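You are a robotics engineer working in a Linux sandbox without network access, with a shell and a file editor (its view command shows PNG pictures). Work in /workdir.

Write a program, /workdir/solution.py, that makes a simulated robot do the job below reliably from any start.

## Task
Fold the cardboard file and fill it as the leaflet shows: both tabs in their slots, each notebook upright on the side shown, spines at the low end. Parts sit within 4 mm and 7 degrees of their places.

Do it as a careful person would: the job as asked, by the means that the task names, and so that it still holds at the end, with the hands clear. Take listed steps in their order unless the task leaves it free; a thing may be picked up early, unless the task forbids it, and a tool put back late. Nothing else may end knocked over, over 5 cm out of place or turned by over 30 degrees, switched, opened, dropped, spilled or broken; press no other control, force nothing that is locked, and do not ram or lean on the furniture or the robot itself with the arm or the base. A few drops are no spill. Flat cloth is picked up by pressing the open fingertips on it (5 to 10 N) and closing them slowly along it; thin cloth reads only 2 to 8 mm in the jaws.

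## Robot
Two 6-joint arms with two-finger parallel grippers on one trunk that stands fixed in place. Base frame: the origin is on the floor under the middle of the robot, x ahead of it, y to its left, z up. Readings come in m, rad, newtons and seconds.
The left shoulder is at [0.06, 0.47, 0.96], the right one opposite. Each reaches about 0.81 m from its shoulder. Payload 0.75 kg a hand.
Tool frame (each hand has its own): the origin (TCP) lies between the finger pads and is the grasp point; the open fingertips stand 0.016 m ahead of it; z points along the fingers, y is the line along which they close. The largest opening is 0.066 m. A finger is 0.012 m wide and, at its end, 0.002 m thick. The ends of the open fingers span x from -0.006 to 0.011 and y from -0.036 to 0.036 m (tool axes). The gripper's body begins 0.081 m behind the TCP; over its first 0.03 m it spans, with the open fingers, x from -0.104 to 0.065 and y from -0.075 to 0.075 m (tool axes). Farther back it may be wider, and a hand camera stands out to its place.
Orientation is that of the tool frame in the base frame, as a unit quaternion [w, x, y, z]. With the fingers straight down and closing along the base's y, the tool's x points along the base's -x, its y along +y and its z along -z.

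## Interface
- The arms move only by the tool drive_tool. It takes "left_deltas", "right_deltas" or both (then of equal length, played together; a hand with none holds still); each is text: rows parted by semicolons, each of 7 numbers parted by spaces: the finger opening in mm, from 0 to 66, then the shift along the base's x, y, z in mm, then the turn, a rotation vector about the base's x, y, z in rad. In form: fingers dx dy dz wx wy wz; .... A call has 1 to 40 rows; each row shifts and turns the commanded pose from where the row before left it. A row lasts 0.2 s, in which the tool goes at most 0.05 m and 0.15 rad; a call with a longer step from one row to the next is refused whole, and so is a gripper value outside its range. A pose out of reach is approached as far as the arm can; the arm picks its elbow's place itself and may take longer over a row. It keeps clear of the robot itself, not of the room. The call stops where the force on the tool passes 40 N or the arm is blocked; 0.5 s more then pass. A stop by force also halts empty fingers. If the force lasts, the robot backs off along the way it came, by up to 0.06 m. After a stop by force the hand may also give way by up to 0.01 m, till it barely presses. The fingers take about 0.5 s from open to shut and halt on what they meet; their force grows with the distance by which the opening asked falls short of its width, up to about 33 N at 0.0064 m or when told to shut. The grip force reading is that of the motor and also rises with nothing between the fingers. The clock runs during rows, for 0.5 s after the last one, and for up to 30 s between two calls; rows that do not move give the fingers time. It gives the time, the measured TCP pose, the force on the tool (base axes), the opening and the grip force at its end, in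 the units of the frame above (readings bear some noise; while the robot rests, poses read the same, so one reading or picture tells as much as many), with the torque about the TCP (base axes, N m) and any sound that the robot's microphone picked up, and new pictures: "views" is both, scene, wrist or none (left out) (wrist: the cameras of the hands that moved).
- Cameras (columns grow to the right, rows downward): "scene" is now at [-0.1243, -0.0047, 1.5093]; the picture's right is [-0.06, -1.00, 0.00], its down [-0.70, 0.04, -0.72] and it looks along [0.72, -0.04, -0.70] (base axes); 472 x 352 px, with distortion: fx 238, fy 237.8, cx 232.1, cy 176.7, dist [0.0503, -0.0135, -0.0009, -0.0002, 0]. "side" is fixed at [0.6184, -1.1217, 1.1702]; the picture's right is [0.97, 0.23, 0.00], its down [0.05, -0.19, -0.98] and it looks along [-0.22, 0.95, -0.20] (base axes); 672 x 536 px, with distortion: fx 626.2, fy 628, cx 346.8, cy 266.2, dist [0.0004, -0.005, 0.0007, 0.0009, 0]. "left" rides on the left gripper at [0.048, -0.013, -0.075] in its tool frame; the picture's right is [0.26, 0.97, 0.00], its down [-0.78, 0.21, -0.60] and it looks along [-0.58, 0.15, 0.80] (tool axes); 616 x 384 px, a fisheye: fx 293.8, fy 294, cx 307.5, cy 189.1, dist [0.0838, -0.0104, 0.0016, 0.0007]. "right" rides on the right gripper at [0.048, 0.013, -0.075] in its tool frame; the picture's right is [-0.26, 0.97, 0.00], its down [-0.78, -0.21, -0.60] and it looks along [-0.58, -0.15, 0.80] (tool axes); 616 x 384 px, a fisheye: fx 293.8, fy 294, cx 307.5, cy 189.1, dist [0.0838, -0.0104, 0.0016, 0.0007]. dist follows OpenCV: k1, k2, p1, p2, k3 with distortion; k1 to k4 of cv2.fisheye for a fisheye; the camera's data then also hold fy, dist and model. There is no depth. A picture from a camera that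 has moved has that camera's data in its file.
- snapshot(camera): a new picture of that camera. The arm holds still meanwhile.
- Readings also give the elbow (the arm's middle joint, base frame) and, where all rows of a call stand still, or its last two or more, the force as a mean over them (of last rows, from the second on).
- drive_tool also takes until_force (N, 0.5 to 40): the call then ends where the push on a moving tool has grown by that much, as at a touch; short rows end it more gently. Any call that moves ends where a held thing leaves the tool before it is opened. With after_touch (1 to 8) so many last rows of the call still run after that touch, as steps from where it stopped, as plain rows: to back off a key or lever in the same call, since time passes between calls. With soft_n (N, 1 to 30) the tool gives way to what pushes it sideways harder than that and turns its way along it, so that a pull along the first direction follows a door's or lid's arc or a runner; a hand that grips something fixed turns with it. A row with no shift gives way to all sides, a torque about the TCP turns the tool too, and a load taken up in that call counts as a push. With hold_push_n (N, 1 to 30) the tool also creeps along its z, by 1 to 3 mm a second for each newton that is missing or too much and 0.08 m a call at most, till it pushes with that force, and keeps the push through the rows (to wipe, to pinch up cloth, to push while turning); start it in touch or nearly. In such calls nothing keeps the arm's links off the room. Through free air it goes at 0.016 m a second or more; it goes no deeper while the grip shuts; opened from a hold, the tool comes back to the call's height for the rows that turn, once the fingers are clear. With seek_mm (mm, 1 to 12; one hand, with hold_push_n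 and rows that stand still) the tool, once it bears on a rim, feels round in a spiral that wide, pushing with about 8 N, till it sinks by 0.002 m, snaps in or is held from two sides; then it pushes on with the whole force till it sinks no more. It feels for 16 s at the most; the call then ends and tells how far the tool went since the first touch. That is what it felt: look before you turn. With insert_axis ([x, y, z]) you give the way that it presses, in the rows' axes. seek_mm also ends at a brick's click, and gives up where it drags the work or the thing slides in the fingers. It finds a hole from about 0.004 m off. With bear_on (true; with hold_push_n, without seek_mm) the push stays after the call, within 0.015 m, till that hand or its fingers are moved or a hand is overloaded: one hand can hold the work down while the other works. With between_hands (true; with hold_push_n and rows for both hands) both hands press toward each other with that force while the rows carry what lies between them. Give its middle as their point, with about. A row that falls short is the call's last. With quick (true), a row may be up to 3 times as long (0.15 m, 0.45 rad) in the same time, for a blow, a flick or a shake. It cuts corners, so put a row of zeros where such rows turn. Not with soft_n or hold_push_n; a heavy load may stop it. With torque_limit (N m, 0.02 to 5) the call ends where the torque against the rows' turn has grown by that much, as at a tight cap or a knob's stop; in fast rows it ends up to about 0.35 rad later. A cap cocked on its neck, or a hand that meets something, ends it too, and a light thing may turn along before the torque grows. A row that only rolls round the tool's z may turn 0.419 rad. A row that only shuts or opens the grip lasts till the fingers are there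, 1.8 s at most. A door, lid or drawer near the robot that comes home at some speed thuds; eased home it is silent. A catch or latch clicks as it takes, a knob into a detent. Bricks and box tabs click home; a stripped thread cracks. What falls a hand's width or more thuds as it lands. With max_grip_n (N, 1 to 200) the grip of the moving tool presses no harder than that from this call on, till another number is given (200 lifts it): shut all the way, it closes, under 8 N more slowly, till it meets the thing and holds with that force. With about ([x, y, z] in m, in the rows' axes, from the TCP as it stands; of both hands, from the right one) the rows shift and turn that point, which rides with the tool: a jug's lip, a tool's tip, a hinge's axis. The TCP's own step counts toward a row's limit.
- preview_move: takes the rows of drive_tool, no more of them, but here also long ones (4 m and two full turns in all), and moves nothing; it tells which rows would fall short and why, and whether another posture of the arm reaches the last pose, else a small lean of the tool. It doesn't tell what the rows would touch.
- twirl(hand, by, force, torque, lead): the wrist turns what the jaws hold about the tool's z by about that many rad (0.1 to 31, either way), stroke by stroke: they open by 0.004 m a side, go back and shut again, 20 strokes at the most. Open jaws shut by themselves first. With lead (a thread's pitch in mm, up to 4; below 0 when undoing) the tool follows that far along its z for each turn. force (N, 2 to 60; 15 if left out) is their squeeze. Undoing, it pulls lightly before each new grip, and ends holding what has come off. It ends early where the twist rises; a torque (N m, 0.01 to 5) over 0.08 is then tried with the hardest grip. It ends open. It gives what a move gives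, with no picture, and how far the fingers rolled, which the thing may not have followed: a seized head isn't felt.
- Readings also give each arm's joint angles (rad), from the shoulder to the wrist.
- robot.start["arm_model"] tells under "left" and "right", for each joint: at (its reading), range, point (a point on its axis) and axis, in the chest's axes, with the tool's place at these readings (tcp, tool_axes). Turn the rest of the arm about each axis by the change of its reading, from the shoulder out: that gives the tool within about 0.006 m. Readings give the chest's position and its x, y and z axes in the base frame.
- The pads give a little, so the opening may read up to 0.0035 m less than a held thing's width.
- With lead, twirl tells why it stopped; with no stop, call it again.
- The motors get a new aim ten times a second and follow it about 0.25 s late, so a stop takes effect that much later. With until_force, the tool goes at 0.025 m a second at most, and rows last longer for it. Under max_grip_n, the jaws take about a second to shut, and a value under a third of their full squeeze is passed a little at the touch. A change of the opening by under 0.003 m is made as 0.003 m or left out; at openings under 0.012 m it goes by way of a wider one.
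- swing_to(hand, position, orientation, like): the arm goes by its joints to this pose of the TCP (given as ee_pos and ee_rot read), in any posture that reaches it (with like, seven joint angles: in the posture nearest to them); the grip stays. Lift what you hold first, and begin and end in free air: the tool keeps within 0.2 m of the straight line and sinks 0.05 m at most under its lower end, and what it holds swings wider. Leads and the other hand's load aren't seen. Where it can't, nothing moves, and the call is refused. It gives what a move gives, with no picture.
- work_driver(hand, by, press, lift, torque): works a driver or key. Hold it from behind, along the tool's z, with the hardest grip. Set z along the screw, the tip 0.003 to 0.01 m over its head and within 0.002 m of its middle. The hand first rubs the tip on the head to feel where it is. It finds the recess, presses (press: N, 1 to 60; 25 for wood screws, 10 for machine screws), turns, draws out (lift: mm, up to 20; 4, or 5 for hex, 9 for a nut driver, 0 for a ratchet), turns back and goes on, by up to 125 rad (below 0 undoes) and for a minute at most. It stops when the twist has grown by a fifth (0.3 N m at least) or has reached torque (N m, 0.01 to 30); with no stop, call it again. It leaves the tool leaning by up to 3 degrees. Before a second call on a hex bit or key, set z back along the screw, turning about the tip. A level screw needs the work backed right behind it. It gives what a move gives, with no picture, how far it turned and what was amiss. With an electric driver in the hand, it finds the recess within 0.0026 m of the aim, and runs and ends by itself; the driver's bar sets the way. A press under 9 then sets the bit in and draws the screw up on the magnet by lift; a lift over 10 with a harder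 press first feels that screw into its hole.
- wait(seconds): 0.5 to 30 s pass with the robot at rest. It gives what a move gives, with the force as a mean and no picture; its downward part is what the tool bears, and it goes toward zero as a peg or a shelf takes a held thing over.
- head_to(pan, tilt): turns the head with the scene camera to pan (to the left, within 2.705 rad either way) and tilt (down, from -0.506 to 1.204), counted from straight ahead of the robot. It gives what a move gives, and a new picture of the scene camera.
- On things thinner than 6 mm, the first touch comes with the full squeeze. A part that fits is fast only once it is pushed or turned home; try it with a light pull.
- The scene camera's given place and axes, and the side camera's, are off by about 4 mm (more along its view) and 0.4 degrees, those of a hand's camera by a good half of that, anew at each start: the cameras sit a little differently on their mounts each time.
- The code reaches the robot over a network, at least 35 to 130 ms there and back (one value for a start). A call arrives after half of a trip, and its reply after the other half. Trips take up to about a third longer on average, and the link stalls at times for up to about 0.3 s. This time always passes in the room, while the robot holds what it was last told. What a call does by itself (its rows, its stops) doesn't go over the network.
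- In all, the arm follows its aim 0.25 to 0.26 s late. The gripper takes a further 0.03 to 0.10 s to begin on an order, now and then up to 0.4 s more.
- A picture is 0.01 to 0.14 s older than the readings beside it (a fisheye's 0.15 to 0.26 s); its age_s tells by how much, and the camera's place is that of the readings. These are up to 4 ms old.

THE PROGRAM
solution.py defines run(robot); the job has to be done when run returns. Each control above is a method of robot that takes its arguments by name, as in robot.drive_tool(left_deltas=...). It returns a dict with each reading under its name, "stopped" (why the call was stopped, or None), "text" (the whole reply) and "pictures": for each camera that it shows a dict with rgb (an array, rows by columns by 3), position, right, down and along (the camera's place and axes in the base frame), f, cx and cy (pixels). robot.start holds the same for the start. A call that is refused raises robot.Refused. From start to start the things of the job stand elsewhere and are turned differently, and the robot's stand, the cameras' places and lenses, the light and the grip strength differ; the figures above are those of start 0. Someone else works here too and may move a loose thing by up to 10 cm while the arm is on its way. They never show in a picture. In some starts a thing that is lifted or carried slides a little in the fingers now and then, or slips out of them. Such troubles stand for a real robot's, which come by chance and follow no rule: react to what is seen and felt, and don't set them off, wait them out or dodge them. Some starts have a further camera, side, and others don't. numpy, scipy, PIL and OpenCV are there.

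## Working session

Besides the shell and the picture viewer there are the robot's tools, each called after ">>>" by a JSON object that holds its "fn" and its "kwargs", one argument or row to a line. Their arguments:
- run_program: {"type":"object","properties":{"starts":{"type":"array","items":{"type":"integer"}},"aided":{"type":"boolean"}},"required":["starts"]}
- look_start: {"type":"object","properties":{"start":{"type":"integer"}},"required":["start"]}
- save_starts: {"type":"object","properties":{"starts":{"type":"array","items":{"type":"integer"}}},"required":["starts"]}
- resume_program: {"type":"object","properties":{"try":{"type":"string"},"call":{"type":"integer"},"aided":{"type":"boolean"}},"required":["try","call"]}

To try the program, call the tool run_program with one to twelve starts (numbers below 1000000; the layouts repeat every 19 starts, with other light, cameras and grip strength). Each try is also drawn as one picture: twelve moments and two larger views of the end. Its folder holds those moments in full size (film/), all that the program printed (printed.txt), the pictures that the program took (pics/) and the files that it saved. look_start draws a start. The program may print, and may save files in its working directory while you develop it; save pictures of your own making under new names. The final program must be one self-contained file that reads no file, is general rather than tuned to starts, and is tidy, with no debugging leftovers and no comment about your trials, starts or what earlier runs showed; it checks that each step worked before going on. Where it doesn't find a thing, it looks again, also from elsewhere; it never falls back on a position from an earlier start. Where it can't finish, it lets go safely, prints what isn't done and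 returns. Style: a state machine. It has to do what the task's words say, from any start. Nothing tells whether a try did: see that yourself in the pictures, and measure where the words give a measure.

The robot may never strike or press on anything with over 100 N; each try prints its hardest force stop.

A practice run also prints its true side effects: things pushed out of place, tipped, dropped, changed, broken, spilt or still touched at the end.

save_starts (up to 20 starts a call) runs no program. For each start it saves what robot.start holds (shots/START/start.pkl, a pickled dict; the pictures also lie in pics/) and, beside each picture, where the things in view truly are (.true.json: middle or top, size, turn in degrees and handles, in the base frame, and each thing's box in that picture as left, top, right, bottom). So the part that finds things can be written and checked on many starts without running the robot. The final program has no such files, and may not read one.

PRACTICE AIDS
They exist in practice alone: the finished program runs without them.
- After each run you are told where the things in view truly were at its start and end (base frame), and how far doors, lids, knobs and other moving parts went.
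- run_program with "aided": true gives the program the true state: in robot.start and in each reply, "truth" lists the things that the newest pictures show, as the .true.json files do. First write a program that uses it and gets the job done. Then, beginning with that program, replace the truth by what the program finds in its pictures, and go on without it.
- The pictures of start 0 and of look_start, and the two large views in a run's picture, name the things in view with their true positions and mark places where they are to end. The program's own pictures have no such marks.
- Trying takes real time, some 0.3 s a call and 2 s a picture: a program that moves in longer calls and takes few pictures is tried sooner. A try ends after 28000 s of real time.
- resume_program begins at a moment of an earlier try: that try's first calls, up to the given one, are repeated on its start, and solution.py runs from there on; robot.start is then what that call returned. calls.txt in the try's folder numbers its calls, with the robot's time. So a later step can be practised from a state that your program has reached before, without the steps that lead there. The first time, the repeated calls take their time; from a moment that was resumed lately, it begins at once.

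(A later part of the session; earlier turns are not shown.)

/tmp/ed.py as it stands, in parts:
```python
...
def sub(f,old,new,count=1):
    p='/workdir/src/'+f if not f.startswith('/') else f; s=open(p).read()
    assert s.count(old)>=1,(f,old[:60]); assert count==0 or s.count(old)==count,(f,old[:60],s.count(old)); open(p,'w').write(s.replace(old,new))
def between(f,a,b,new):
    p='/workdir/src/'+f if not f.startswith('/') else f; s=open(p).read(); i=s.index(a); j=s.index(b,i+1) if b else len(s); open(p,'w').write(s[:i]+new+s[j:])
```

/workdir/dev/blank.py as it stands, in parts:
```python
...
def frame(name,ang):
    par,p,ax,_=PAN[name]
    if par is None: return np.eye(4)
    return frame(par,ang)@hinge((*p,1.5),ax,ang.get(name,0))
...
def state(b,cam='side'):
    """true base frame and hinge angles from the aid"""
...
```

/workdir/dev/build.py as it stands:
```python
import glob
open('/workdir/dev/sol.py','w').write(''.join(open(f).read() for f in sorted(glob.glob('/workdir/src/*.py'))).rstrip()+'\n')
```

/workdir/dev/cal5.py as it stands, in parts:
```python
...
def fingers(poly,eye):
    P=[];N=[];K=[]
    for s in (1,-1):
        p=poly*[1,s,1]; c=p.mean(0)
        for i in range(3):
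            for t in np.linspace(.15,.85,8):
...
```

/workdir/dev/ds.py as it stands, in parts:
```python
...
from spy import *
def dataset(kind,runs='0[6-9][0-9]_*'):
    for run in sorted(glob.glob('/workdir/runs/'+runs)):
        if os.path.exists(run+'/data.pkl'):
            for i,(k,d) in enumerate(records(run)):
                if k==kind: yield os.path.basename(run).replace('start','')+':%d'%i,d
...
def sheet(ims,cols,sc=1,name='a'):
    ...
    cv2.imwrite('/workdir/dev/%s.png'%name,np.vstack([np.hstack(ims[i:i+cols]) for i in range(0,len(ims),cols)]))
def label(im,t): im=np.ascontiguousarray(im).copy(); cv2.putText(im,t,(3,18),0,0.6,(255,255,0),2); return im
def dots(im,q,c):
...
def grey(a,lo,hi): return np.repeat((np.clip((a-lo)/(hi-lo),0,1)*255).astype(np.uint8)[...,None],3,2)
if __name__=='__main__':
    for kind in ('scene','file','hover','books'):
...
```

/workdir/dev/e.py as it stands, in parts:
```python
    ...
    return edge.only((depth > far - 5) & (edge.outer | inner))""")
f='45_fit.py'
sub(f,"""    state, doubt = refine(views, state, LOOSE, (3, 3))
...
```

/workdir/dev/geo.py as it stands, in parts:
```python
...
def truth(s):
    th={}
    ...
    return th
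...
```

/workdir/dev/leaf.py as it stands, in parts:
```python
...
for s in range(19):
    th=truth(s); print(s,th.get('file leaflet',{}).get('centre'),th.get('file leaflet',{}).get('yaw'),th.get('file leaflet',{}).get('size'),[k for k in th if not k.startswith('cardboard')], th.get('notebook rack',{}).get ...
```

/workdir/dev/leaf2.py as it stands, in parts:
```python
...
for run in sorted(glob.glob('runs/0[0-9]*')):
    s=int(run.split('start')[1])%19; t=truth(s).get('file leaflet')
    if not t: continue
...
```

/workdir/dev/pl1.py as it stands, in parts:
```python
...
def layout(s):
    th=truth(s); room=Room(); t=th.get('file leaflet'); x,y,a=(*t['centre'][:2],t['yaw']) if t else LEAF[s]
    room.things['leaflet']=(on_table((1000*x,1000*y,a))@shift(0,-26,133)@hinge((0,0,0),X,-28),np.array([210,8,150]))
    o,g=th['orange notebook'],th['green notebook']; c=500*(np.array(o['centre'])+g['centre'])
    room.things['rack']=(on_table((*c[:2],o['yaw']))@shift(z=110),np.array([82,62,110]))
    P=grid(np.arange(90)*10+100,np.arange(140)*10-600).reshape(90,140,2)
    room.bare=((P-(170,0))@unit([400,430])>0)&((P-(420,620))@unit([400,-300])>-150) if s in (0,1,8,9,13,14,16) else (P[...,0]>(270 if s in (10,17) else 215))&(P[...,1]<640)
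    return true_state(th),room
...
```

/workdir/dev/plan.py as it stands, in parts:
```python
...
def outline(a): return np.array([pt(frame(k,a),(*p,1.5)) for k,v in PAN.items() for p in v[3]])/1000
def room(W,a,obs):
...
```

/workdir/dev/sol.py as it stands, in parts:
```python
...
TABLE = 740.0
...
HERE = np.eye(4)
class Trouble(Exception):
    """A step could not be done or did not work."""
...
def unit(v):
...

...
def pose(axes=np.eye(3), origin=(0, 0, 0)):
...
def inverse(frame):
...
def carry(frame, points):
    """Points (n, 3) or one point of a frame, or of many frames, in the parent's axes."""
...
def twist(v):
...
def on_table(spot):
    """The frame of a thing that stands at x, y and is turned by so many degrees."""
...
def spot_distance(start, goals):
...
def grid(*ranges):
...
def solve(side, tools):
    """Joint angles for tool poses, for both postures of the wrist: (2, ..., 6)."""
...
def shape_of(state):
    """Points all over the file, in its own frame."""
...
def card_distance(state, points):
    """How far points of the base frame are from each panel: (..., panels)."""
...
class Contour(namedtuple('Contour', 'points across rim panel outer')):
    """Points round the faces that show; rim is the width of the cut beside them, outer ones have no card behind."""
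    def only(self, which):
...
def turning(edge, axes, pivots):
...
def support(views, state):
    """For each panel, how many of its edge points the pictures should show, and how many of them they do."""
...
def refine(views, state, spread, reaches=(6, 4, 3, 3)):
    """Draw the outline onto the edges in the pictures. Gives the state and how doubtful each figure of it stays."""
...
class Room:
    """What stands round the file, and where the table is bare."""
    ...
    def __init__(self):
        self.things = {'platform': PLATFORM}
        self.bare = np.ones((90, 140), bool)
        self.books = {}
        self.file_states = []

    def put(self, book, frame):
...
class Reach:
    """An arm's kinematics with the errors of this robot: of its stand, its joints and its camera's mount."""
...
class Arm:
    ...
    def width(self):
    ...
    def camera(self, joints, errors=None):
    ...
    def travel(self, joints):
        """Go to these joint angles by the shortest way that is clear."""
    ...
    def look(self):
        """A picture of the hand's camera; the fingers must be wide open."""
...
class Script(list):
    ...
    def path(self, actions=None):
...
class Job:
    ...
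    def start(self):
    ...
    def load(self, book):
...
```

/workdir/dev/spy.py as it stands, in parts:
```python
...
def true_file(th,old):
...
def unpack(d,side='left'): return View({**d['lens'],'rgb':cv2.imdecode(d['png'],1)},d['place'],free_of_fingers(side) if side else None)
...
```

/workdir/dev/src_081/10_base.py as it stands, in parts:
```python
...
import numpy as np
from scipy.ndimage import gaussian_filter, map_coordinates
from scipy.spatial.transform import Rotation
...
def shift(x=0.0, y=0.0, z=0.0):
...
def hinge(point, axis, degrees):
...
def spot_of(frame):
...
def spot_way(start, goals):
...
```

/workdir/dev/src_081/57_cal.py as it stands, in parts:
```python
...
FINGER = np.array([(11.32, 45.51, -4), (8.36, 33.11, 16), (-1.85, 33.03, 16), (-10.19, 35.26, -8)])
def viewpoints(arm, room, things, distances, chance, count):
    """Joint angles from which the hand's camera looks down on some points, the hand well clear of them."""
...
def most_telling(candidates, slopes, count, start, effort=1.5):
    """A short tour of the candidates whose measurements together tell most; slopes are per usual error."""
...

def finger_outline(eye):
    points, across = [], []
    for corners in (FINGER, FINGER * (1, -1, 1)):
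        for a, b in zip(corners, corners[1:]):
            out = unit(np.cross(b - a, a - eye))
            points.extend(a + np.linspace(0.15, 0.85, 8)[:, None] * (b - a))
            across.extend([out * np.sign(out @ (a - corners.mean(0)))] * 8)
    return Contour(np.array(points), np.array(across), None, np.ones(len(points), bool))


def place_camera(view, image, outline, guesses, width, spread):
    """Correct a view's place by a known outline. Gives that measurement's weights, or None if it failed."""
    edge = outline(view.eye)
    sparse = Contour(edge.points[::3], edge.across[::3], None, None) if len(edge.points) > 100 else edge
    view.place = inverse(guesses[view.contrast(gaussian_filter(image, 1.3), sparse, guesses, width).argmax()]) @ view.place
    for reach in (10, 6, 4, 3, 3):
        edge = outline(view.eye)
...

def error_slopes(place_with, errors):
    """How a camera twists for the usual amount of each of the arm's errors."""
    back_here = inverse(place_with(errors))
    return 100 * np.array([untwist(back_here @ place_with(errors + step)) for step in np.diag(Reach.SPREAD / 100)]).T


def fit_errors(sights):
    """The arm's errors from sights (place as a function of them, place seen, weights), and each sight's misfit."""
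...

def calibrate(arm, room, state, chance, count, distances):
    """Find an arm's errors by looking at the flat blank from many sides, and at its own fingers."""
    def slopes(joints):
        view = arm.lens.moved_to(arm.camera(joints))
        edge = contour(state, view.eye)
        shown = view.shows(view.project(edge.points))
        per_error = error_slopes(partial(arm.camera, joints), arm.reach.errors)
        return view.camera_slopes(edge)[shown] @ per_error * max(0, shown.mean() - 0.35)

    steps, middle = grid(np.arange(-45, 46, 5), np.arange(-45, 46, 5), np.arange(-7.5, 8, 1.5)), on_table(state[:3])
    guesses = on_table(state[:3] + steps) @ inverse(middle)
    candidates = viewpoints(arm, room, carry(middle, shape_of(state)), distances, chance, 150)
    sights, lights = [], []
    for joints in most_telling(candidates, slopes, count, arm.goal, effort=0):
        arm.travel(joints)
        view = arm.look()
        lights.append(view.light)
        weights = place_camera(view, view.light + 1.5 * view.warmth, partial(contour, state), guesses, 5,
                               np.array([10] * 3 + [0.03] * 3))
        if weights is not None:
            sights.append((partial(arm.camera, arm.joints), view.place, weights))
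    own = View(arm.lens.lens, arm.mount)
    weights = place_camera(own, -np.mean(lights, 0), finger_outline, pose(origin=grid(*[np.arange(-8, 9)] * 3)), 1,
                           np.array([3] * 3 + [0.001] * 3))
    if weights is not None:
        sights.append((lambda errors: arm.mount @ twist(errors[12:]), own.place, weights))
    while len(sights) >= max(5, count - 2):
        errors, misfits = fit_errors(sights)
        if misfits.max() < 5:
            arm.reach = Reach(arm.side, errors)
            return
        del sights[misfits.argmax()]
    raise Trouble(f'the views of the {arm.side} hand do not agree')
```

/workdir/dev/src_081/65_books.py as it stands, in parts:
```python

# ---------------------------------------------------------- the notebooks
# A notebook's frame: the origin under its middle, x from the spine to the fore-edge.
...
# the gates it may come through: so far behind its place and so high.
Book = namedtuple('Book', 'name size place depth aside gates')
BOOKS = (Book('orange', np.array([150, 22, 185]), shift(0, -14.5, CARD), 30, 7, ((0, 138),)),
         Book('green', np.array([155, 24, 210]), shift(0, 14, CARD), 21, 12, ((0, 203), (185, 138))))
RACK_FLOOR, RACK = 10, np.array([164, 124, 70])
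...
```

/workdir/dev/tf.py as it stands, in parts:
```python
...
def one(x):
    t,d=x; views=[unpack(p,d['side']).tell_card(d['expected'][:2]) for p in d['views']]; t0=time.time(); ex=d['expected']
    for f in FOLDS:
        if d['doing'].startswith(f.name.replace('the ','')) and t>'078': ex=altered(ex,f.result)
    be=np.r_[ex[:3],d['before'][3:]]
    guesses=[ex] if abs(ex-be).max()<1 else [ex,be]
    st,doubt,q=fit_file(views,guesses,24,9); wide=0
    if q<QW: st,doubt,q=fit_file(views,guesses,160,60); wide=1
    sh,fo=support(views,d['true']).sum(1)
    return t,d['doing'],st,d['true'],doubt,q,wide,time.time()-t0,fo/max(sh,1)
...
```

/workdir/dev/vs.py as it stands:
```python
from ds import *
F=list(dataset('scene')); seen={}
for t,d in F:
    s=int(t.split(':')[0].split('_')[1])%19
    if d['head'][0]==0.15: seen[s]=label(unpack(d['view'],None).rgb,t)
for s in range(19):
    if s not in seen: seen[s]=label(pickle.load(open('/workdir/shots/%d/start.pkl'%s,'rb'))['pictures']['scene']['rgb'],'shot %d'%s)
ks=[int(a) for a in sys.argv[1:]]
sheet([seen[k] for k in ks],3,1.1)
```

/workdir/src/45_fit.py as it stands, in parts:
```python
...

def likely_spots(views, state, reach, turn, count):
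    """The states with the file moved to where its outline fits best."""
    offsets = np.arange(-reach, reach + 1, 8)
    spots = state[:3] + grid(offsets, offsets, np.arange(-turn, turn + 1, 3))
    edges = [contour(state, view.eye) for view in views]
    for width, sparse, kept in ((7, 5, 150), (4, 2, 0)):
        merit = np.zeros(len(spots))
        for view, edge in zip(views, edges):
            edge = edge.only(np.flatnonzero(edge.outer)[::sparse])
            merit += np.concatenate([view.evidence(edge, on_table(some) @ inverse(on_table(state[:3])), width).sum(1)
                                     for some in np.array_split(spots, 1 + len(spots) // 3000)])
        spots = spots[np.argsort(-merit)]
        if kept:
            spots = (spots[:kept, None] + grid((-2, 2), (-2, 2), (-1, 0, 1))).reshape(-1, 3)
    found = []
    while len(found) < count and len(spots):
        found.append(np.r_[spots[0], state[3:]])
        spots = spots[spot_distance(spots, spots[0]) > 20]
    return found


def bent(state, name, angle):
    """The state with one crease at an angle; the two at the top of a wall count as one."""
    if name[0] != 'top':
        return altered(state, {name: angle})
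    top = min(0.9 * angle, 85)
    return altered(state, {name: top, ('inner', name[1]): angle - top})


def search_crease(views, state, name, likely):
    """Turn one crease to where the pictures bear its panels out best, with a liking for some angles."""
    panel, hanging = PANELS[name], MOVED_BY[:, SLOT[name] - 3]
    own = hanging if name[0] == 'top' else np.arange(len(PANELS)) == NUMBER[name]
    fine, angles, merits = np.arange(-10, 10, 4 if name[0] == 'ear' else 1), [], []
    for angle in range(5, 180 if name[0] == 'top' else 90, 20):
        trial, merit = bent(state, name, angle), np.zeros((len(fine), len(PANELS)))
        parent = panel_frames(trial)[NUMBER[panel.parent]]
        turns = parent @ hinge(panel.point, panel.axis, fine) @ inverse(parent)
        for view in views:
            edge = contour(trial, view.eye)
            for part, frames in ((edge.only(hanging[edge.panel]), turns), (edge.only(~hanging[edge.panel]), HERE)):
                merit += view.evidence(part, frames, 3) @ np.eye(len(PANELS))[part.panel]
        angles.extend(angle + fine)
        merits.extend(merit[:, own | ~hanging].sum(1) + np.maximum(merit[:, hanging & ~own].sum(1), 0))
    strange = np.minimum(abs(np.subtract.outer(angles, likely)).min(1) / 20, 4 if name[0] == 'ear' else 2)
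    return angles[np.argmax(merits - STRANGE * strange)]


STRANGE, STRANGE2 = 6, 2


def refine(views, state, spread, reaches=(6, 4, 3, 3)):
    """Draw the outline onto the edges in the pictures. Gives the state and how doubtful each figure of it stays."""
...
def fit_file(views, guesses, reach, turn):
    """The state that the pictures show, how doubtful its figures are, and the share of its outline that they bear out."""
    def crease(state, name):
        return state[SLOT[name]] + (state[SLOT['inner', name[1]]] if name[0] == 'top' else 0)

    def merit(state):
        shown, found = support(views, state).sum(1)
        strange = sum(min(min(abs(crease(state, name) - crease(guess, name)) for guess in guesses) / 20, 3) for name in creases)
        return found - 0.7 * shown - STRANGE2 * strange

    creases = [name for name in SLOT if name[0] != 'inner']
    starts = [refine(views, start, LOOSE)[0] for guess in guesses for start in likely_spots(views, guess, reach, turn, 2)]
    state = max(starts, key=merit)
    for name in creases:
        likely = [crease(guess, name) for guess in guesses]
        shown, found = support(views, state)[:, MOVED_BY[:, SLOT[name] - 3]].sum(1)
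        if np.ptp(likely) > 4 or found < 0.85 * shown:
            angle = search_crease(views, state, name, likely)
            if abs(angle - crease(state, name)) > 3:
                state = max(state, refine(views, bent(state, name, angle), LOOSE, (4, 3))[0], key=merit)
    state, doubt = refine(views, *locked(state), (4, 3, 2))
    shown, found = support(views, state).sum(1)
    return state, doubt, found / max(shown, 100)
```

```bash
cd /workdir; cp -r src dev/src_082; python3 - <<'E'
import sys; sys.path.insert(0,'/workdir/dev'); from ed import *
print(open('/workdir/dev/ed.py').read())
E
cat > src/40_view.py <<'E'

# ---------------------------------------------------------------- pictures

OPEN_FINGERS = [np.array([(0, 108), (224, 88), (230, 130), (128, 384), (0, 384)]),
                np.array([(376, 165), (396, 136), (505, 208), (616, 242), (616, 384), (406, 384)])]


def camera_place(picture):
    axes = np.array([picture['right'], picture['down'], picture['along']]).T
    return pose(axes, 1000 * np.array(picture['position']))


def free_of_fingers(side):
    mask = np.ones((384, 616), np.uint8)
    cv2.fillPoly(mask, OPEN_FINGERS, 0)
    return mask if side == 'left' else mask[:, ::-1]


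class View:
    """A picture as maps of brightness and colour, with the place of its camera."""

    def __init__(self, picture, place, usable=None):
        self.lens, self.place, self.rgb = picture, place, picture['rgb']
        red, green, blue = np.moveaxis(np.log(self.rgb.astype(np.float32) + 10), 2, 0)
        self.light, self.blue = gaussian_filter((red + green + blue) / 3, 0.6), gaussian_filter(blue, 0.6)
        self.redness, self.yellowness = gaussian_filter(red - green, 0.8), gaussian_filter(green - blue, 0.8)
        self.warmth = 0.7 * self.redness + self.yellowness
        self.usable = np.ones(self.light.shape, np.uint8) if usable is None else usable
        self.card = np.ones_like(self.light)

    def balance(self, middle):
        """Take the table round some point for grey. What is warmer, or too bright to tell, may be card."""
        pixels = self.project(np.insert(middle + grid(*[np.arange(-300, 301, 10)] * 2), 2, TABLE, 1))
        pixels = pixels[self.shows(pixels)]
        if len(pixels) > 20:
            grey = pixels[np.argsort(self.read(self.warmth, pixels))[len(pixels) // 4:len(pixels) * 9 // 20]]
            for image in (self.redness, self.yellowness, self.warmth):
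                image -= np.median(self.read(image, grey))
            self.card = np.clip((self.warmth - 0.02) / 0.05, self.rgb.max(2) > 247, 1)
        return self

    def seeing(self, image):
        """The same view for an outline inside which some map is higher than outside."""
        other = copy(self)
        other.light, other.warmth, other.card = np.zeros_like(image), image / 1.5, np.ones_like(image)
        return other

    def moved_to(self, place):
        other = copy(self)
        other.place = place
        return other

    @property
    def eye(self):
        return self.place[:3, 3]

    def project(self, points):
        return self.pixels((points - self.eye) @ self.place[:3, :3])

    def pixels(self, q):
        k, ahead = self.lens['dist'], np.maximum(q[..., 2], 1e-3)
        if self.lens['model'] == 'fisheye':
            r = np.maximum(np.hypot(q[..., 0], q[..., 1]), 1e-9)
            t = np.minimum(np.arctan2(r, q[..., 2]), 1.5)
            scale = t * np.polyval([k[3], k[2], k[1], k[0], 1], t * t) / r
            x, y = q[..., 0] * scale, q[..., 1] * scale
        else:
            a, b = np.clip(q[..., 0] / ahead, -2, 2), np.clip(q[..., 1] / ahead, -2, 2)
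            r2 = a * a + b * b
            scale = np.polyval([k[4], k[1], k[0], 1], np.minimum(r2, 3))
            x = a * scale + 2 * k[2] * a * b + k[3] * (r2 + 2 * a * a)
            y = b * scale + k[2] * (r2 + 2 * b * b) + 2 * k[3] * a * b
        return np.stack([self.lens['f'] * x + self.lens['cx'], self.lens['fy'] * y + self.lens['cy']], -1)

    def shows(self, pixels):
        return self.read(self.usable, pixels, 0) > 0

    @staticmethod
    def read(image, pixels, order=1):
        return map_coordinates(image, [pixels[..., 1], pixels[..., 0]], order=order)

    def pixel_size(self, points):
        return np.linalg.norm(points - self.eye, axis=-1) / self.lens['f']

    def profiles(self, edge, offsets):
        """The pixels on lines across the edge, at offsets of about so many pixels."""
        middle = self.project(edge.points)
        step = self.project(edge.points + edge.across * self.pixel_size(edge.points)[:, None]) - middle
        return middle[:, None] + offsets[..., None] * step[:, None]

    @staticmethod
    def strength(light, warmth, outer):
        """How much drops in light and warmth look like an edge of the card, from 0 to 1."""
        drop = np.where(outer, np.maximum(light + 1.5 * warmth, 0.5 * abs(light) + np.minimum(warmth, 0)), abs(light))
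        return np.tanh(np.maximum(drop, 0) / 0.25)

    def evidence(self, edge, frames, width):
        """For each frame that may carry an outline, what speaks for each of its points within a width."""
        inside, outside = (self.project(carry(frames, edge.points + k * width * edge.across)) for k in (-1, 1))
        light, warmth = (self.read(image, inside) - self.read(image, outside) for image in (self.light, self.warmth))
        merit = (self.strength(light, warmth, edge.outer) + 0.2) * self.read(self.card, inside, 0) - 0.6
        return merit * np.where(edge.outer, 1, 0.5) * self.shows(inside) * self.shows(outside)

    def find_edges(self, edge, reach):
        """How many pixels farther out the picture has each edge point, and how strongly (nan if out of sight)."""
        offsets = np.arange(-reach - 1.25, reach + 1.26, 0.25)
        pixels = self.profiles(edge, offsets)
        rims = self.profiles(edge, offsets + (edge.rim / self.pixel_size(edge.points))[:, None])
        lines = self.read(self.light, pixels), self.read(self.warmth, rims)
        strength = self.strength(*[line[:, :-10] - line[:, 10:] for line in lines], edge.outer[:, None])
        strength *= 0.2 + 0.8 * self.read(self.card, self.profiles(edge, offsets[5:-5] - 2.5), 0)
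        best = (strength * (1 - 0.15 * (offsets[5:-5] / reach) ** 2)).argmax(1)
        peak = strength[np.arange(len(best)), best] * (best > 0) * (best < strength.shape[1] - 1)
        return offsets[5:-5][best], np.where(self.shows(pixels).all(1), peak, np.nan)

    def slopes(self, edge, frame):
        """How many pixels each edge point moves for a twist about a frame."""
        axes = frame[:3, :3]
        return np.hstack([edge.across @ axes, turning(edge, axes.T, frame[:3, 3])]) / self.pixel_size(edge.points)[:, None]


def straight_edges(lines, frame, eye, spacing):
    """The contour of some lines in a frame; each is given by its ends and a direction that leads out."""
    points, across = [], []
    for a, b, out in lines:
        a, b = carry(frame, [a, b])
        n = max(3, int(np.linalg.norm(b - a) / spacing))
        normal = unit(np.cross(b - a, a - eye))
        points.extend(a + (np.arange(n)[:, None] + 1) / (n + 1) * (b - a))
        across.extend([normal * np.sign(normal @ frame[:3, :3] @ out)] * n)
    none = np.zeros(len(points), int)
    return Contour(np.array(points), np.array(across), none, none, none == 0)


def search_spots(merit, middle, reach, turn):
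    """Spots round a middle one, the best first; their merit is asked for in ever finer steps."""
    steps = (16, 8, 4, 2) if reach > 50 else (8, 4, 2)
    offsets, turns = np.arange(-reach, reach + 1, steps[0]), np.arange(-turn, turn + 1, steps[0] * 3 / 8)
    spots = middle + grid(offsets, offsets, turns)
    for step in steps:
        if step < steps[0]:
            spots = (spots[:200, None] + step / 2 * grid((-1, 1), (-1, 1), (-3 / 8, 3 / 8))).reshape(-1, 3)
        merits = [merit(some, step) for some in np.array_split(spots, 1 + len(spots) // 3000)]
        spots = spots[np.argsort(-np.concatenate(merits))]
    return spots


def match_outline(views, outline, spot, reach, turn):
    """Where an outline fits, the best first; it is given for its thing at one spot, as a function of the eye."""
    def merit(spots, step):
        frames = on_table(spots) @ inverse(on_table(spot))
        return sum(view.evidence(edge.only(np.flatnonzero(edge.outer)[::sparse * step // 8 + 1]), frames,
                                 0.75 * step + 1.5).sum(1) for view, edge in zip(views, edges))

    edges = [outline(view.eye) for view in views]
    sparse = max(len(edge.points) for edge in edges) // 120
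    return search_spots(merit, spot, reach, turn)


def robust_step(slopes, misses, spread, scale, away=0):
    """The change that best explains the misses, of figures that are so far away from what was expected."""
    step = np.zeros(len(spread))
    for _ in range(6):
        weighted = slopes.T / (1 + ((misses - slopes @ step) / scale) ** 2)
        step = np.linalg.solve(weighted @ slopes + np.diag(spread ** -2.0), weighted @ misses - away / spread ** 2)
    return step


def snap(views, outline, frame, spread, reaches=(8, 6, 4, 3, 3)):
    """Draw a rigid outline onto the edges in the pictures, by a twist about a frame.

    Gives where that takes the frame, the slopes of the points that then fit, and their share of those in sight.
    """
    change = np.zeros(6)
    for reach in reaches:
        found = []
        for view in views:
            view = view.moved_to(frame @ inverse(frame @ twist(change)) @ view.place)
            edge = outline(view.eye)
            found.append((view.slopes(edge, frame), *view.find_edges(edge, reach)))
        slopes, misses, peaks = map(np.concatenate, zip(*found))
        change += robust_step(slopes[peaks > 0.25], misses[peaks > 0.25], spread, max(0.5, reach / 6), change)
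    good = (peaks > 0.25) & (abs(misses) < 1.3)
    return frame @ twist(change), slopes[good], good.sum() / max(np.isfinite(peaks).sum(), 30)


def freedom(mm, degrees):
    return np.r_[np.broadcast_to(mm, 3), np.radians(np.broadcast_to(degrees, 3))]

E
python3 - <<'E'
import sys; sys.path.insert(0,'/workdir/dev'); from ed import *
between('45_fit.py','def likely_spots','def bent','''def likely_states(views, state, reach, turn):
    """The state with the file moved to the two different spots where its outline fits best."""
    spots = match_outline(views, partial(contour, state), state[:3], reach, turn)
    return [np.r_[spot, state[3:]] for spot in (spots[0], *spots[spot_distance(spots, spots[0]) > 20][:1])]


''')
sub('45_fit.py','merits - STRANGE * strange','merits - 6 * strange')
sub('45_fit.py','STRANGE, STRANGE2 = 6, 2\n\n\n','')
sub('45_fit.py','STRANGE2 * strange','2 * strange')
sub('45_fit.py','likely_spots(views, guess, reach, turn, 2)','likely_states(views, guess, reach, turn)')
between('57_cal.py','def finger_outline','def error_slopes','''def finger_outline(eye):
    lines = [(a, b, a - corners.mean(0)) for corners in (FINGER, FINGER * (1, -1, 1)) for a, b in zip(corners, corners[1:])]
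    return straight_edges(lines, HERE, eye, 2.5)


def place_camera(view, outline, moved, spread):
    """Where a camera is, by a known outline that seems about so moved; and the weights of that. None if it fails."""
    place = inverse(moved) @ view.place
    seems, slopes, share = snap([view.moved_to(place)], outline, place, spread)
    if share < 0.6:
        return None
    doubt = np.linalg.inv(slopes.T @ slopes / 3 + 1e-9 * np.eye(6)) + np.diag(freedom(0.3, 0.06)) ** 2
    return place @ inverse(seems) @ place, np.linalg.cholesky(np.linalg.inv(doubt)).T


''')
between('57_cal.py','def calibrate',None,'''def calibrate(arm, room, state, chance, count, distances):
    """Find an arm's errors by looking at the flat blank from many sides, and at its own fingers."""
    def slopes(joints):
        view = arm.lens.moved_to(arm.camera(joints))
        edge = blank(view.eye)
        shown = view.shows(view.project(edge.points))
        per_error = error_slopes(partial(arm.camera, joints), arm.reach.errors)
        return view.slopes(edge, view.place)[shown] @ per_error * max(0, shown.mean() - 0.35)

    blank, middle = partial(contour, state), on_table(state[:3])
    candidates = viewpoints(arm, room, carry(middle, shape_of(state)), distances, chance, 150)
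    sights, lights = [], []
    for joints in most_telling(candidates, slopes, count, arm.goal, effort=0):
        arm.travel(joints)
        view = arm.look().balance(state[:2])
        lights.append(view.light)
        moved = on_table(match_outline([view], blank, state[:3], 48, 9)[0]) @ inverse(middle)
        sights.append((partial(arm.camera, arm.joints), place_camera(view, blank, moved, freedom(30, 5))))
    own, shifts = arm.lens.seeing(-np.mean(lights, 0)), pose(origin=grid(*[np.arange(-8, 9)] * 3))
    own.usable = np.ones_like(own.usable)
    moved = shifts[own.evidence(finger_outline(own.eye), shifts, 1).sum(1).argmax()]
    sights.append((lambda errors: arm.mount @ twist(errors[12:]), place_camera(own, finger_outline, moved, freedom(6, 0.1))))
    sights = [(place_with, *seen) for place_with, seen in sights if seen]
    while len(sights) >= max(5, count - 2):
        errors, misfits = fit_errors(sights)
        if misfits.max() < 5:
            arm.reach = Reach(arm.side, errors)
            return
        del sights[misfits.argmax()]
    raise Trouble(f'the views of the {arm.side} hand do not agree')
''')
E
sed -i 's/tell_card/balance/' dev/*.py; python3 dev/build.py; (python3 dev/tf.py '08[01]_*' 2 > /tmp/tf.txt 2>&1 &) ; sleep 1; cat dev/vf.py
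```

```text
import sys
def sub(f,old,new,count=1):
    p='/workdir/src/'+f if not f.startswith('/') else f; s=open(p).read()
    assert s.count(old)>=1,(f,old[:60]); assert count==0 or s.count(old)==count,(f,old[:60],s.count(old)); open(p,'w').write(s.replace(old,new))
def between(f,a,b,new):
    p='/workdir/src/'+f if not f.startswith('/') else f; s=open(p).read(); i=s.index(a); j=s.index(b,i+1) if b else len(s); open(p,'w').write(s[:i]+new+s[j:])

from ds import *
R={r[0]:r for r in pickle.load(open('/tmp/R.pkl','rb'))}; ims=[]
for t in sys.argv[1:]:
    d=item(t)
    for p in d['views']:
        v=unpack(p,d['side']); q=v.project(contour(d['true'],v.eye).points); c=np.clip(np.median(q,0).astype(int)-130,0,(356,124)); im=cv2.resize(v.rgb[c[1]:c[1]+260,c[0]:c[0]+260],None,fx=1.4,fy=1.4,interpolation=cv2.INTER_CUBIC)
        for st,col in((d['true'],(0,200,0)),(R[t][2],(255,0,0))):
            for x,y in (v.project(contour(st,v.eye).points)-c+.5)*1.4-.5: cv2.circle(im,(int(round(x)),int(round(y))),1,col,-1)
        ims.append(label(im,t))
sheet(ims,4)
```

```bash
cd /workdir; python3 - <<'E'
import sys; sys.path.insert(0,'/workdir/dev'); from ed import *
sub('65_books.py',"'name size place depth aside gates'","'name size tint place depth aside gates'")
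sub('65_books.py',"np.array([150, 22, 185]), ","np.array([150, 22, 185]), (0.4, 0.4), ")
sub('65_books.py',"np.array([155, 24, 210]), ","np.array([155, 24, 210]), (-0.2, 0.2), ")
E
cat > src/68_survey.py <<'E'


# ---------------------------------------- finding notebooks and surroundings

def colour_of(book, view):
    return np.clip(4 * np.minimum(view.redness / book.tint[0], view.yellowness / book.tint[1]) - 3.5, 0, 1)


def book_faces(book):
    """Patches of a notebook above the rack's boards: middles, normals as long as their areas, and if they are coloured."""
    low, size = np.array([-0.5, -0.5, 0]) * book.size + 64 * Z, book.size - 64 * Z
    patches = []
    for axis, end, coloured in ((0, 0, True), (0, 1, False), (1, 0, True), (1, 1, True), (2, 1, False)):
        middles = grid(*[[end] if i == axis else (np.arange(n) + 0.5) / n for i, n in enumerate((6, 2, 4))])
        normal = np.eye(3)[axis] * (2 * end - 1) * size.prod() / size[axis] / len(middles)
        patches += [(low + middle * size, normal, coloured) for middle in middles]
    return map(np.array, zip(*patches))


def sight_book(book, views, spot, reach, turn):
    """Where a notebook stands in the rack by its colour, and how much of it shows there and at the spot given."""
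    def merit(spots, _=None):
        frames, total = on_table(spots) @ shift(z=RACK_FLOOR), 0
        points = carry(frames, middles)
        for view, (own, hidden) in zip(views, colours):
            pixels = view.project(points)
            areas = np.maximum((carry(pose(frames[:, :3, :3]), normals) * unit(view.eye - points)).sum(-1), 0)
            own, hidden = view.read(own, pixels), view.read(hidden, pixels)
            total += (areas * view.shows(pixels) * np.where(coloured, own - 0.4 * (1 - hidden), -0.3 * own)).sum(1)
        return total / len(views) / 1000

    middles, normals, coloured = book_faces(book)
    colours = [(colour_of(book, view), sum(colour_of(other, view) for other in BOOKS if other is not book)) for view in views]
    best = search_spots(merit, spot, reach, turn)[0]
    return on_table(best) @ shift(z=RACK_FLOOR), *merit(np.array([best, spot]))


LEAFLET, LEAFLET_HALF = hinge((0, 0, 0), X, -28) @ shift(z=150), np.array([210, 8, 150])


def find_leaflet(views):
    """The frame under the middle of the leaflet's lower edge."""
    def outline(frame, eye):
        corners = np.array([(-1, 0, -1), (1, 0, -1), (1, 0, 1), (-1, 0, 1)]) * LEAFLET_HALF
        return straight_edges([(a, b, a + b) for a, b in zip(corners, np.roll(corners, 1, 0))], frame @ LEAFLET, eye, 8)

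    views, middle = [view.seeing(2 * view.light - 1.5 * view.warmth) for view in views], np.array([650, 200, -90])
    frame = on_table(match_outline(views, partial(outline, on_table(middle)), middle, 320, 72)[0])
    frame, _, share = snap(views, partial(outline, frame), frame, freedom((15, 15, 0.1), (0.1, 0.1, 4)), (3, 2))
    return frame, share


def map_table(room, views, state):
    """Note where the table is, and put a box round each cloth or bin that lies on it."""
    cells = Room.CORNER + Room.CELL * grid(*map(range, room.bare.shape))
    points = np.insert(cells, 2, TABLE, 1)
    blank = card_distance(state, points).min(1)
    grey, cold = blank < 25, False
    for view in views:
        pixels = view.project(points)
        shown, light = view.shows(pixels), view.read(view.light, pixels)
        redness, yellowness = view.read(view.redness, pixels), view.read(view.yellowness, pixels)
        dark = np.median(light[blank < 1]) - 1.1
        grey |= shown & (abs(redness) < 0.07) & (abs(yellowness) < 0.1) & (light > dark)
        cold |= shown & (redness < -0.2) & (yellowness < 0.12)
    parts, _ = label(binary_opening(grey.reshape(room.bare.shape), iterations=2))
    table = cv2.convexHull(np.argwhere(parts == parts.flat[blank.argmin()])[:, ::-1])
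    room.bare = binary_dilation(cv2.fillConvexPoly(np.zeros(parts.shape, np.uint8), table, 1), iterations=2)
    parts, count = label(binary_opening(cold.reshape(room.bare.shape) & room.bare, iterations=2))
    for i in range(count):
        middle, size, angle = cv2.minAreaRect(cells[parts.ravel() == i + 1])
        room.things['clutter', i] = on_table((*middle, angle)), np.r_[np.array(size) / 2 + 60, 60]
E
sed -i 's/from scipy.ndimage import gaussian_filter, map_coordinates/from scipy.ndimage import binary_dilation, binary_opening, gaussian_filter, label, map_coordinates/' src/10_base.py
sed -i 's/^def label(/def caption(/; s/label(/caption(/g' dev/ds.py dev/vf.py dev/vs.py
python3 dev/build.py
cat > dev/ts.py <<'E'
from ds import *
from geo import truth
from multiprocessing import Pool
def sets(runs='0[6-9][0-9]_*',shots=True):
    S={}
    for t,d in dataset('scene',runs): S.setdefault(t.split(':')[0],[]).append(d)
    out=[(k,[unpack(d['view'],None) for d in ds[:3]],{t['name']:t for d in ds[:3] for t in d['truth']}) for k,ds in S.items()]
    have={int(k.split('_')[1])%19 for k in S}
    for s in range(19):
        if shots and s not in have: p=pickle.load(open('/workdir/shots/%d/start.pkl'%s,'rb'))['pictures']['scene']; out.append(('shot_%d'%s,[View(p,camera_place(p))],truth(s)))
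    return out
def one(x):
    k,views,T=x; t0=time.time(); views=[v.balance(np.array([450,150])) for v in views]; true=true_file(T,None)[0]
    st=np.r_[match_outline(views,partial(contour,np.r_[450,150,np.zeros(13)]),np.array([450,150,0]),320,180)[0],np.zeros(12)]
    st=refine(views,st,np.r_[6,6,3,[1e-3]*12],(3,2))[0]; sh,fo=support(views,st).sum(1)
    txt='%-8s blank %s %.2f (%.0fs)'%(k,spot_way(true[:3],st[:3]).round(),fo/sh,time.time()-t0); room=Room(); t0=time.time()
    for b in BOOKS:
        F,m,_=sight_book(b,views[:1],np.array([500,-100,0]),400,180); t=T[b.name+' notebook']; txt+=' %s %.1f'%(spot_way(np.r_[1000*np.array(t['centre'][:2]),t['yaw']],spot_of(F)).round(),m); room.put(b,F)
    txt+=' (%.0fs)'%(time.time()-t0); t0=time.time()
    F,q=find_leaflet(views); t=T.get('file leaflet'); txt+=' leaf %s %.2f (%.0fs)'%(spot_way(spot_of(on_table((*1000*np.array(t['centre'][:2]),t['yaw']))@shift(y=-96)),spot_of(F)).round() if t else '?',q,time.time()-t0)
    room.things['leaflet']=(F@LEAFLET,LEAFLET_HALF); map_table(room,views,st)
    v=views[0]; im=cv2.resize(v.rgb,None,fx=1.1,fy=1.1)
    def draw(P,c):
        for x,y in v.project(P)*1.1: cv2.circle(im,(int(x),int(y)),1,c,-1)
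    e=room.bare&~cv2.erode(room.bare.astype(np.uint8),np.ones((3,3)),borderValue=0).astype(bool); draw(np.insert(Room.CORNER+10*np.argwhere(e),2,TABLE,1),(255,0,255))
    for n,(f,h) in room.things.items():
        if n!='platform': g=grid(*[np.linspace(-1,1,11)]*3); draw(carry(f,g[((abs(g)==1).sum(1)>=2)&((g[:,2]==0)|(n[0]!='clutter'))|((n[0]=='clutter')&(g[:,2]==0)&((abs(g)==1).sum(1)==1))]*h),(255,0,0))
    return txt,caption(im,k),(k,st,room)
if __name__=='__main__':
    S=sets(*sys.argv[1:2]); S=S if len(sys.argv)>2 else list({int(x[0].split('_')[1])%19:x for x in S}.values())
    R=Pool(2).map(one,S,1); pickle.dump(R,open('/tmp/S.pkl','wb'))
    for r in R: print(r[0].replace('. ',' ').replace('.]',']').replace('  ',' '))
    sheet([r[1] for r in R[:12]],3)
E
sleep 120; cat /tmp/tf.txt; python3 dev/ts.py
```

```text
072_12  blank [3 5 0] 0.97 (30s) [-22  7 -1] 2.2 [ 9 1 -1] 4.1 (14s) leaf ? 1.00 (8s)
081_17  blank [ 5 2 -0] 1.00 (28s) [-41 12  7] 1.0 [10 6 12] 1.0 (14s) leaf ? 0.99 (9s)
072_5  blank [-2 -6 -0] 1.00 (21s) [-10 -6  1] 3.4 [-4 -6 1] 4.8 (14s) leaf ? 1.00 (8s)
072_9  blank [ 7 -5 -0] 1.00 (21s) [ -23 -18 -173] 3.7 [ 9 -15 -3] 3.6 (13s) leaf [15 -2 -1] 0.99 (8s)
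072_3  blank [2 1 0] 1.00 (22s) [ -2  -3 -171] 5.4 [  6 -10 -175] 5.6 (14s) leaf [10 5 -1] 1.00 (8s)
080_13  blank [21 6 0] 1.00 (21s) [  6  -9 -172] 4.7 [ 21  -9 -174] 4.4 (14s) leaf [31 13 -1] 0.93 (8s)
077_6  blank [-4 -2 0] 1.00 (20s) [-26  9  3] 1.1 [-21 11  2] 1.1 (13s) leaf ? 1.00 (8s)
081_8  blank [ 3 10 0] 0.81 (21s) [ -1  8 -169] 7.9 [ 3 16 2] 5.9 (12s) leaf [ 8 12 -0] 0.99 (8s)
081_2  blank [ 8 2 -0] 0.89 (20s) [ 0 -4 2] 4.1 [11 -7 6] 5.2 (14s) leaf ? 0.86 (8s)
081_4  blank [2 8 0] 1.00 (21s) [-37 24  8] 0.7 [10 9 6] 0.7 (13s) leaf ? 0.99 (8s)
shot_0  blank [-1 -3 0] 1.00 (7s) [  9  -5 -179] 8.5 [  7  -2 -179] 5.6 (14s) leaf [ 1 -1 1] 0.64 (3s)
shot_1  blank [-5 6 -0] 1.00 (7s) [ -41  -5 -170] 3.7 [-73 -3 -25] 0.9 (14s) leaf [-0 7 0] 0.80 (3s)
shot_7  blank [ 9 12 -0] 1.00 (7s) [-74 32 177] 1.0 [ 8 6 -1] 1.3 (14s) leaf [15 10 1] 0.88 (3s)
shot_10 blank [-1 9 0] 1.00 (8s) [ -4  5 -178] 4.5 [13 8 -0] 5.2 (14s) leaf ? 0.96 (3s)
shot_11 blank [-8 5 0] 0.96 (7s) [-51 23  8] 0.9 [ 2 19 15] 1.0 (14s) leaf [-6 7 -1] 0.92 (3s)
shot_14 blank [-0 2 0] 1.00 (7s) [ -2  -2 -176] 6.5 [ -1  -4 -173] 4.9 (13s) leaf [5 4 1] 0.75 (3s)
shot_15 blank [ 4 18 -0] 1.00 (7s) [-3 12 0] 2.1 [ -10  7 -171] 4.3 (14s) leaf [11 19 -1] 0.93 (3s)
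shot_16 blank [ 6 -1 0] 0.93 (7s) [ 12  -3 -168] 8.1 [ 10  -5 -179] 5.9 (14s) leaf [11 5 -0] 0.88 (3s)
shot_18 blank [ 1 6 -0] 1.00 (8s) [-4 4 1] 3.5 [ 4 0 -6] 4.4 (14s) leaf [6 8 0] 0.84 (3s)
```

```bash
cd /workdir; cat /tmp/tf.txt; python3 - <<'E'
import sys; sys.path.insert(0,'/workdir/dev')
from ts import *
S={x[0]:x for x in sets()}; ims=[]
for k in ('081_17','077_6','081_4','shot_7','shot_11','072_12'):
    _,views,T=S[k]; v=views[0].balance(np.array([450,150])); c=v.project(1000*np.array(T['notebook rack']['centre'])+60*Z).astype(int)
    cut=lambda a:a[c[1]-50:c[1]+50,c[0]-40:c[0]+40]
    ims.append(np.vstack([cut(v.rgb),cut((np.stack([colour_of(BOOKS[0],v),colour_of(BOOKS[1],v),0*v.light],-1)*255).astype(np.uint8))]))
sheet(ims,6,3.2)
E
```

```text
97 bad 4 wide 3 time 4.3
['sid-1', 'ear-1-1', 'ear-11', 'sid1', 'ear1-1', 'ear11', 'out1', 'top1', 'inn1', 'out-1', 'top-1', 'inn-1']
med [-0.5  0.1 -0.  -0.3 -0.9  0.2 -0.2 -0.1  0.6 -0.1  0.3  0.  -0.1  0.6  0. ]
p90 [1.3 0.9 0.2 1.2 2.4 3.6 1.1 4.  3.6 1.  2.  0.  1.8 3.8 0. ]
q [77.6 86.8 91.  97.  99.8]
080_17:41 slide l [400 180 100] q 0.92/0.97 w0 fsle:85/65(1.0) ssle:86/62(1.0) low:86/53(0.7) lwt:179/138(1.0)
080_2:43 slide l [420 260 -60] q 0.97/0.93 w0 twt:4/-2(4.5)
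080_2:47 latch low wall:1(0.41) q 0.94/0.95 w1 fsle:86/54(1.0) ssle:85/53(1.0) low:86/45(1.0) lwt:179/128(1.0)
081_8:33 fold first low ear:1(0 q 0.94/0.94 w0 fsle:16/65(4.0)Traceback (most recent call last):
  File "<stdin>", line 5, in <module>
KeyError: 'notebook rack'
```

View /workdir/dev/a.png

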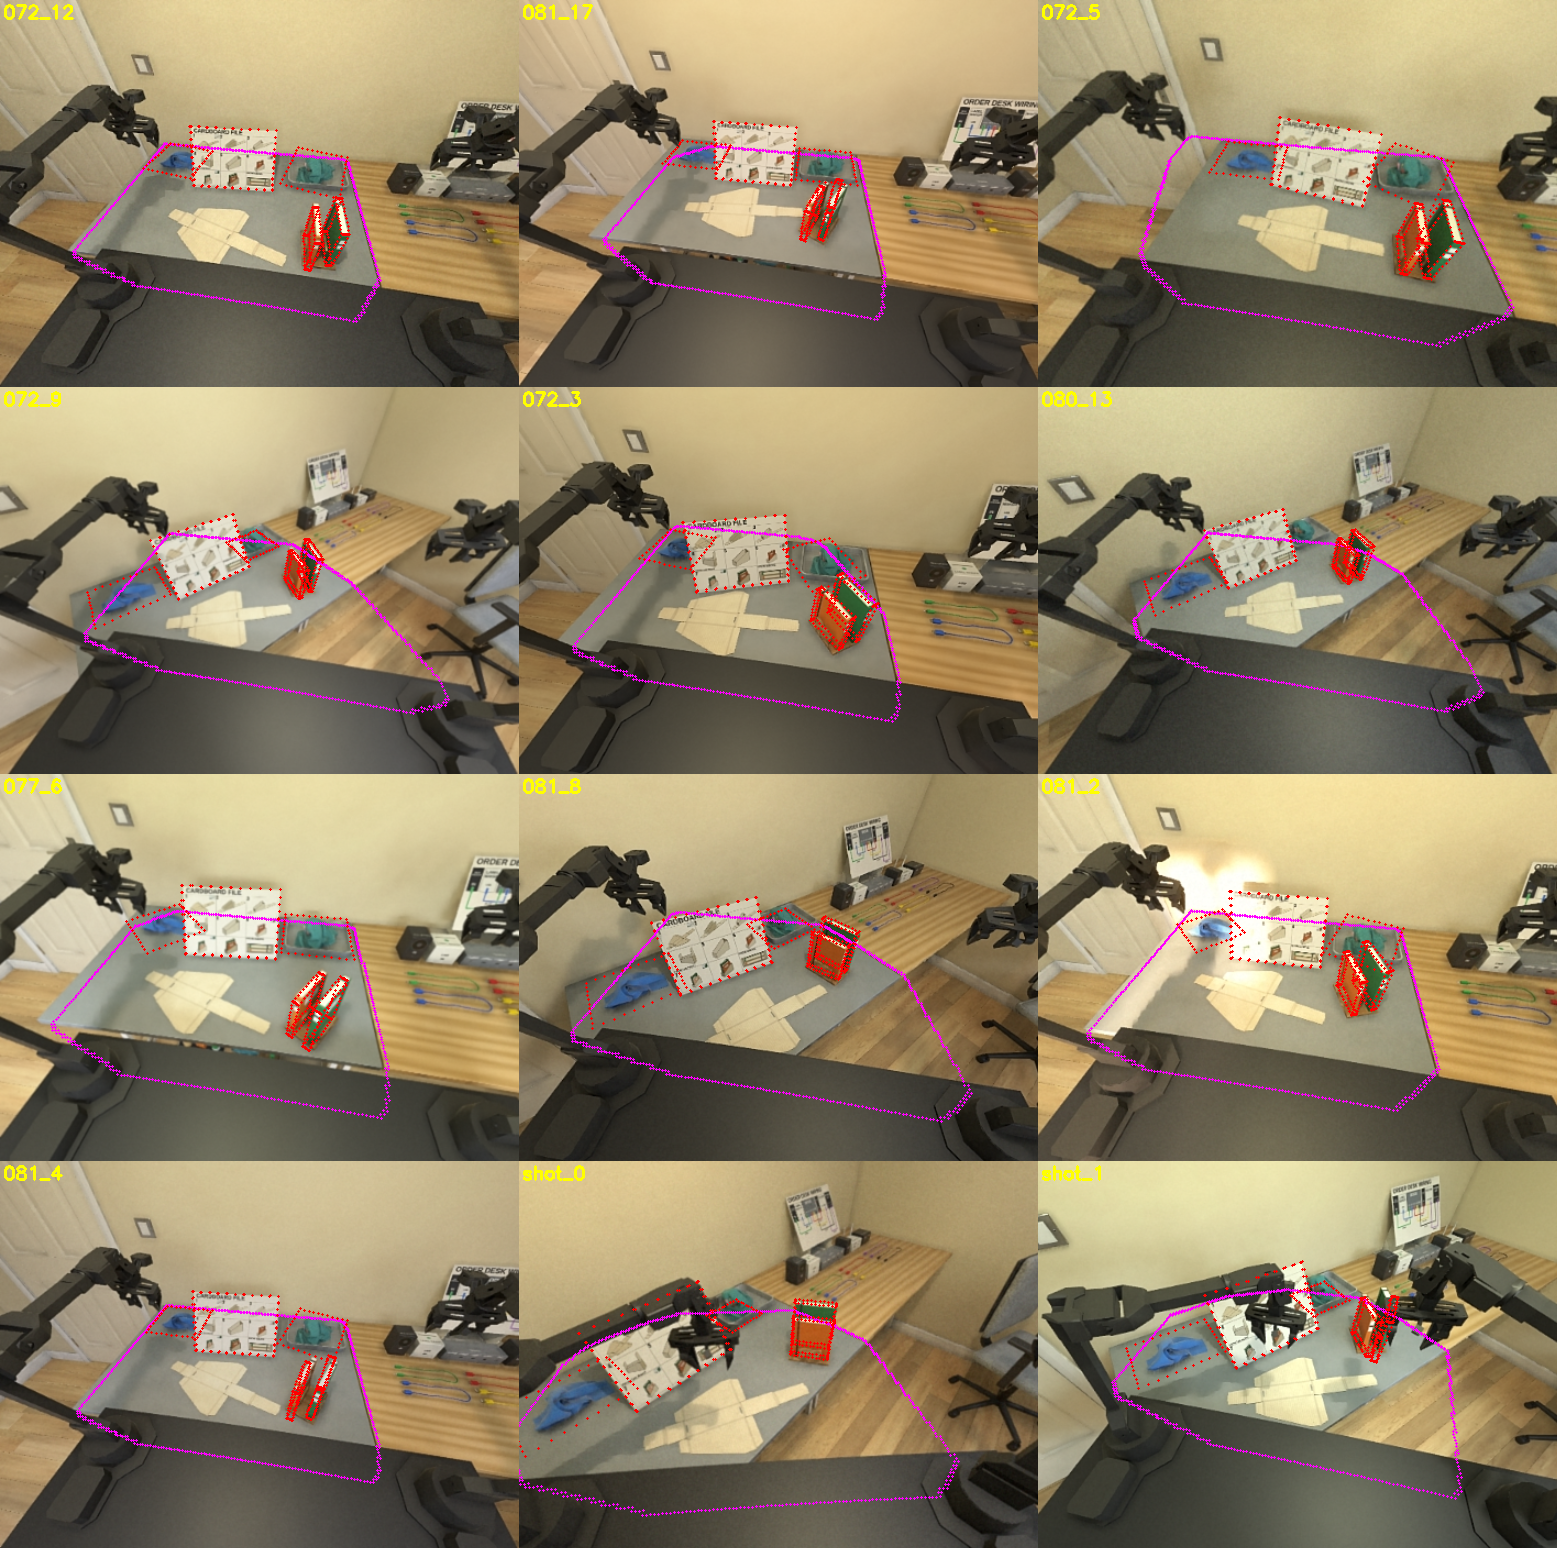

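```bash
cd /workdir; python3 - <<'E'
import sys; sys.path.insert(0,'/workdir/dev')
from ts import *
S={x[0]:x for x in sets()}; ims=[]
for k in ('081_17','077_6','081_4','shot_7','shot_11','072_12'):
    _,views,T=S[k]; v=views[0].balance(np.array([450,150])); c=v.project(1000*np.array(T['green notebook']['centre'])+(0,36,0)).astype(int)
    cut=lambda a:a[c[1]-50:c[1]+50,c[0]-40:c[0]+40]
    ims.append(np.vstack([cut(v.rgb),cut((np.stack([colour_of(BOOKS[0],v),colour_of(BOOKS[1],v),0*v.light],-1)*255).astype(np.uint8))]))
sheet(ims,6,3)
E
```

```text
(no output)
```

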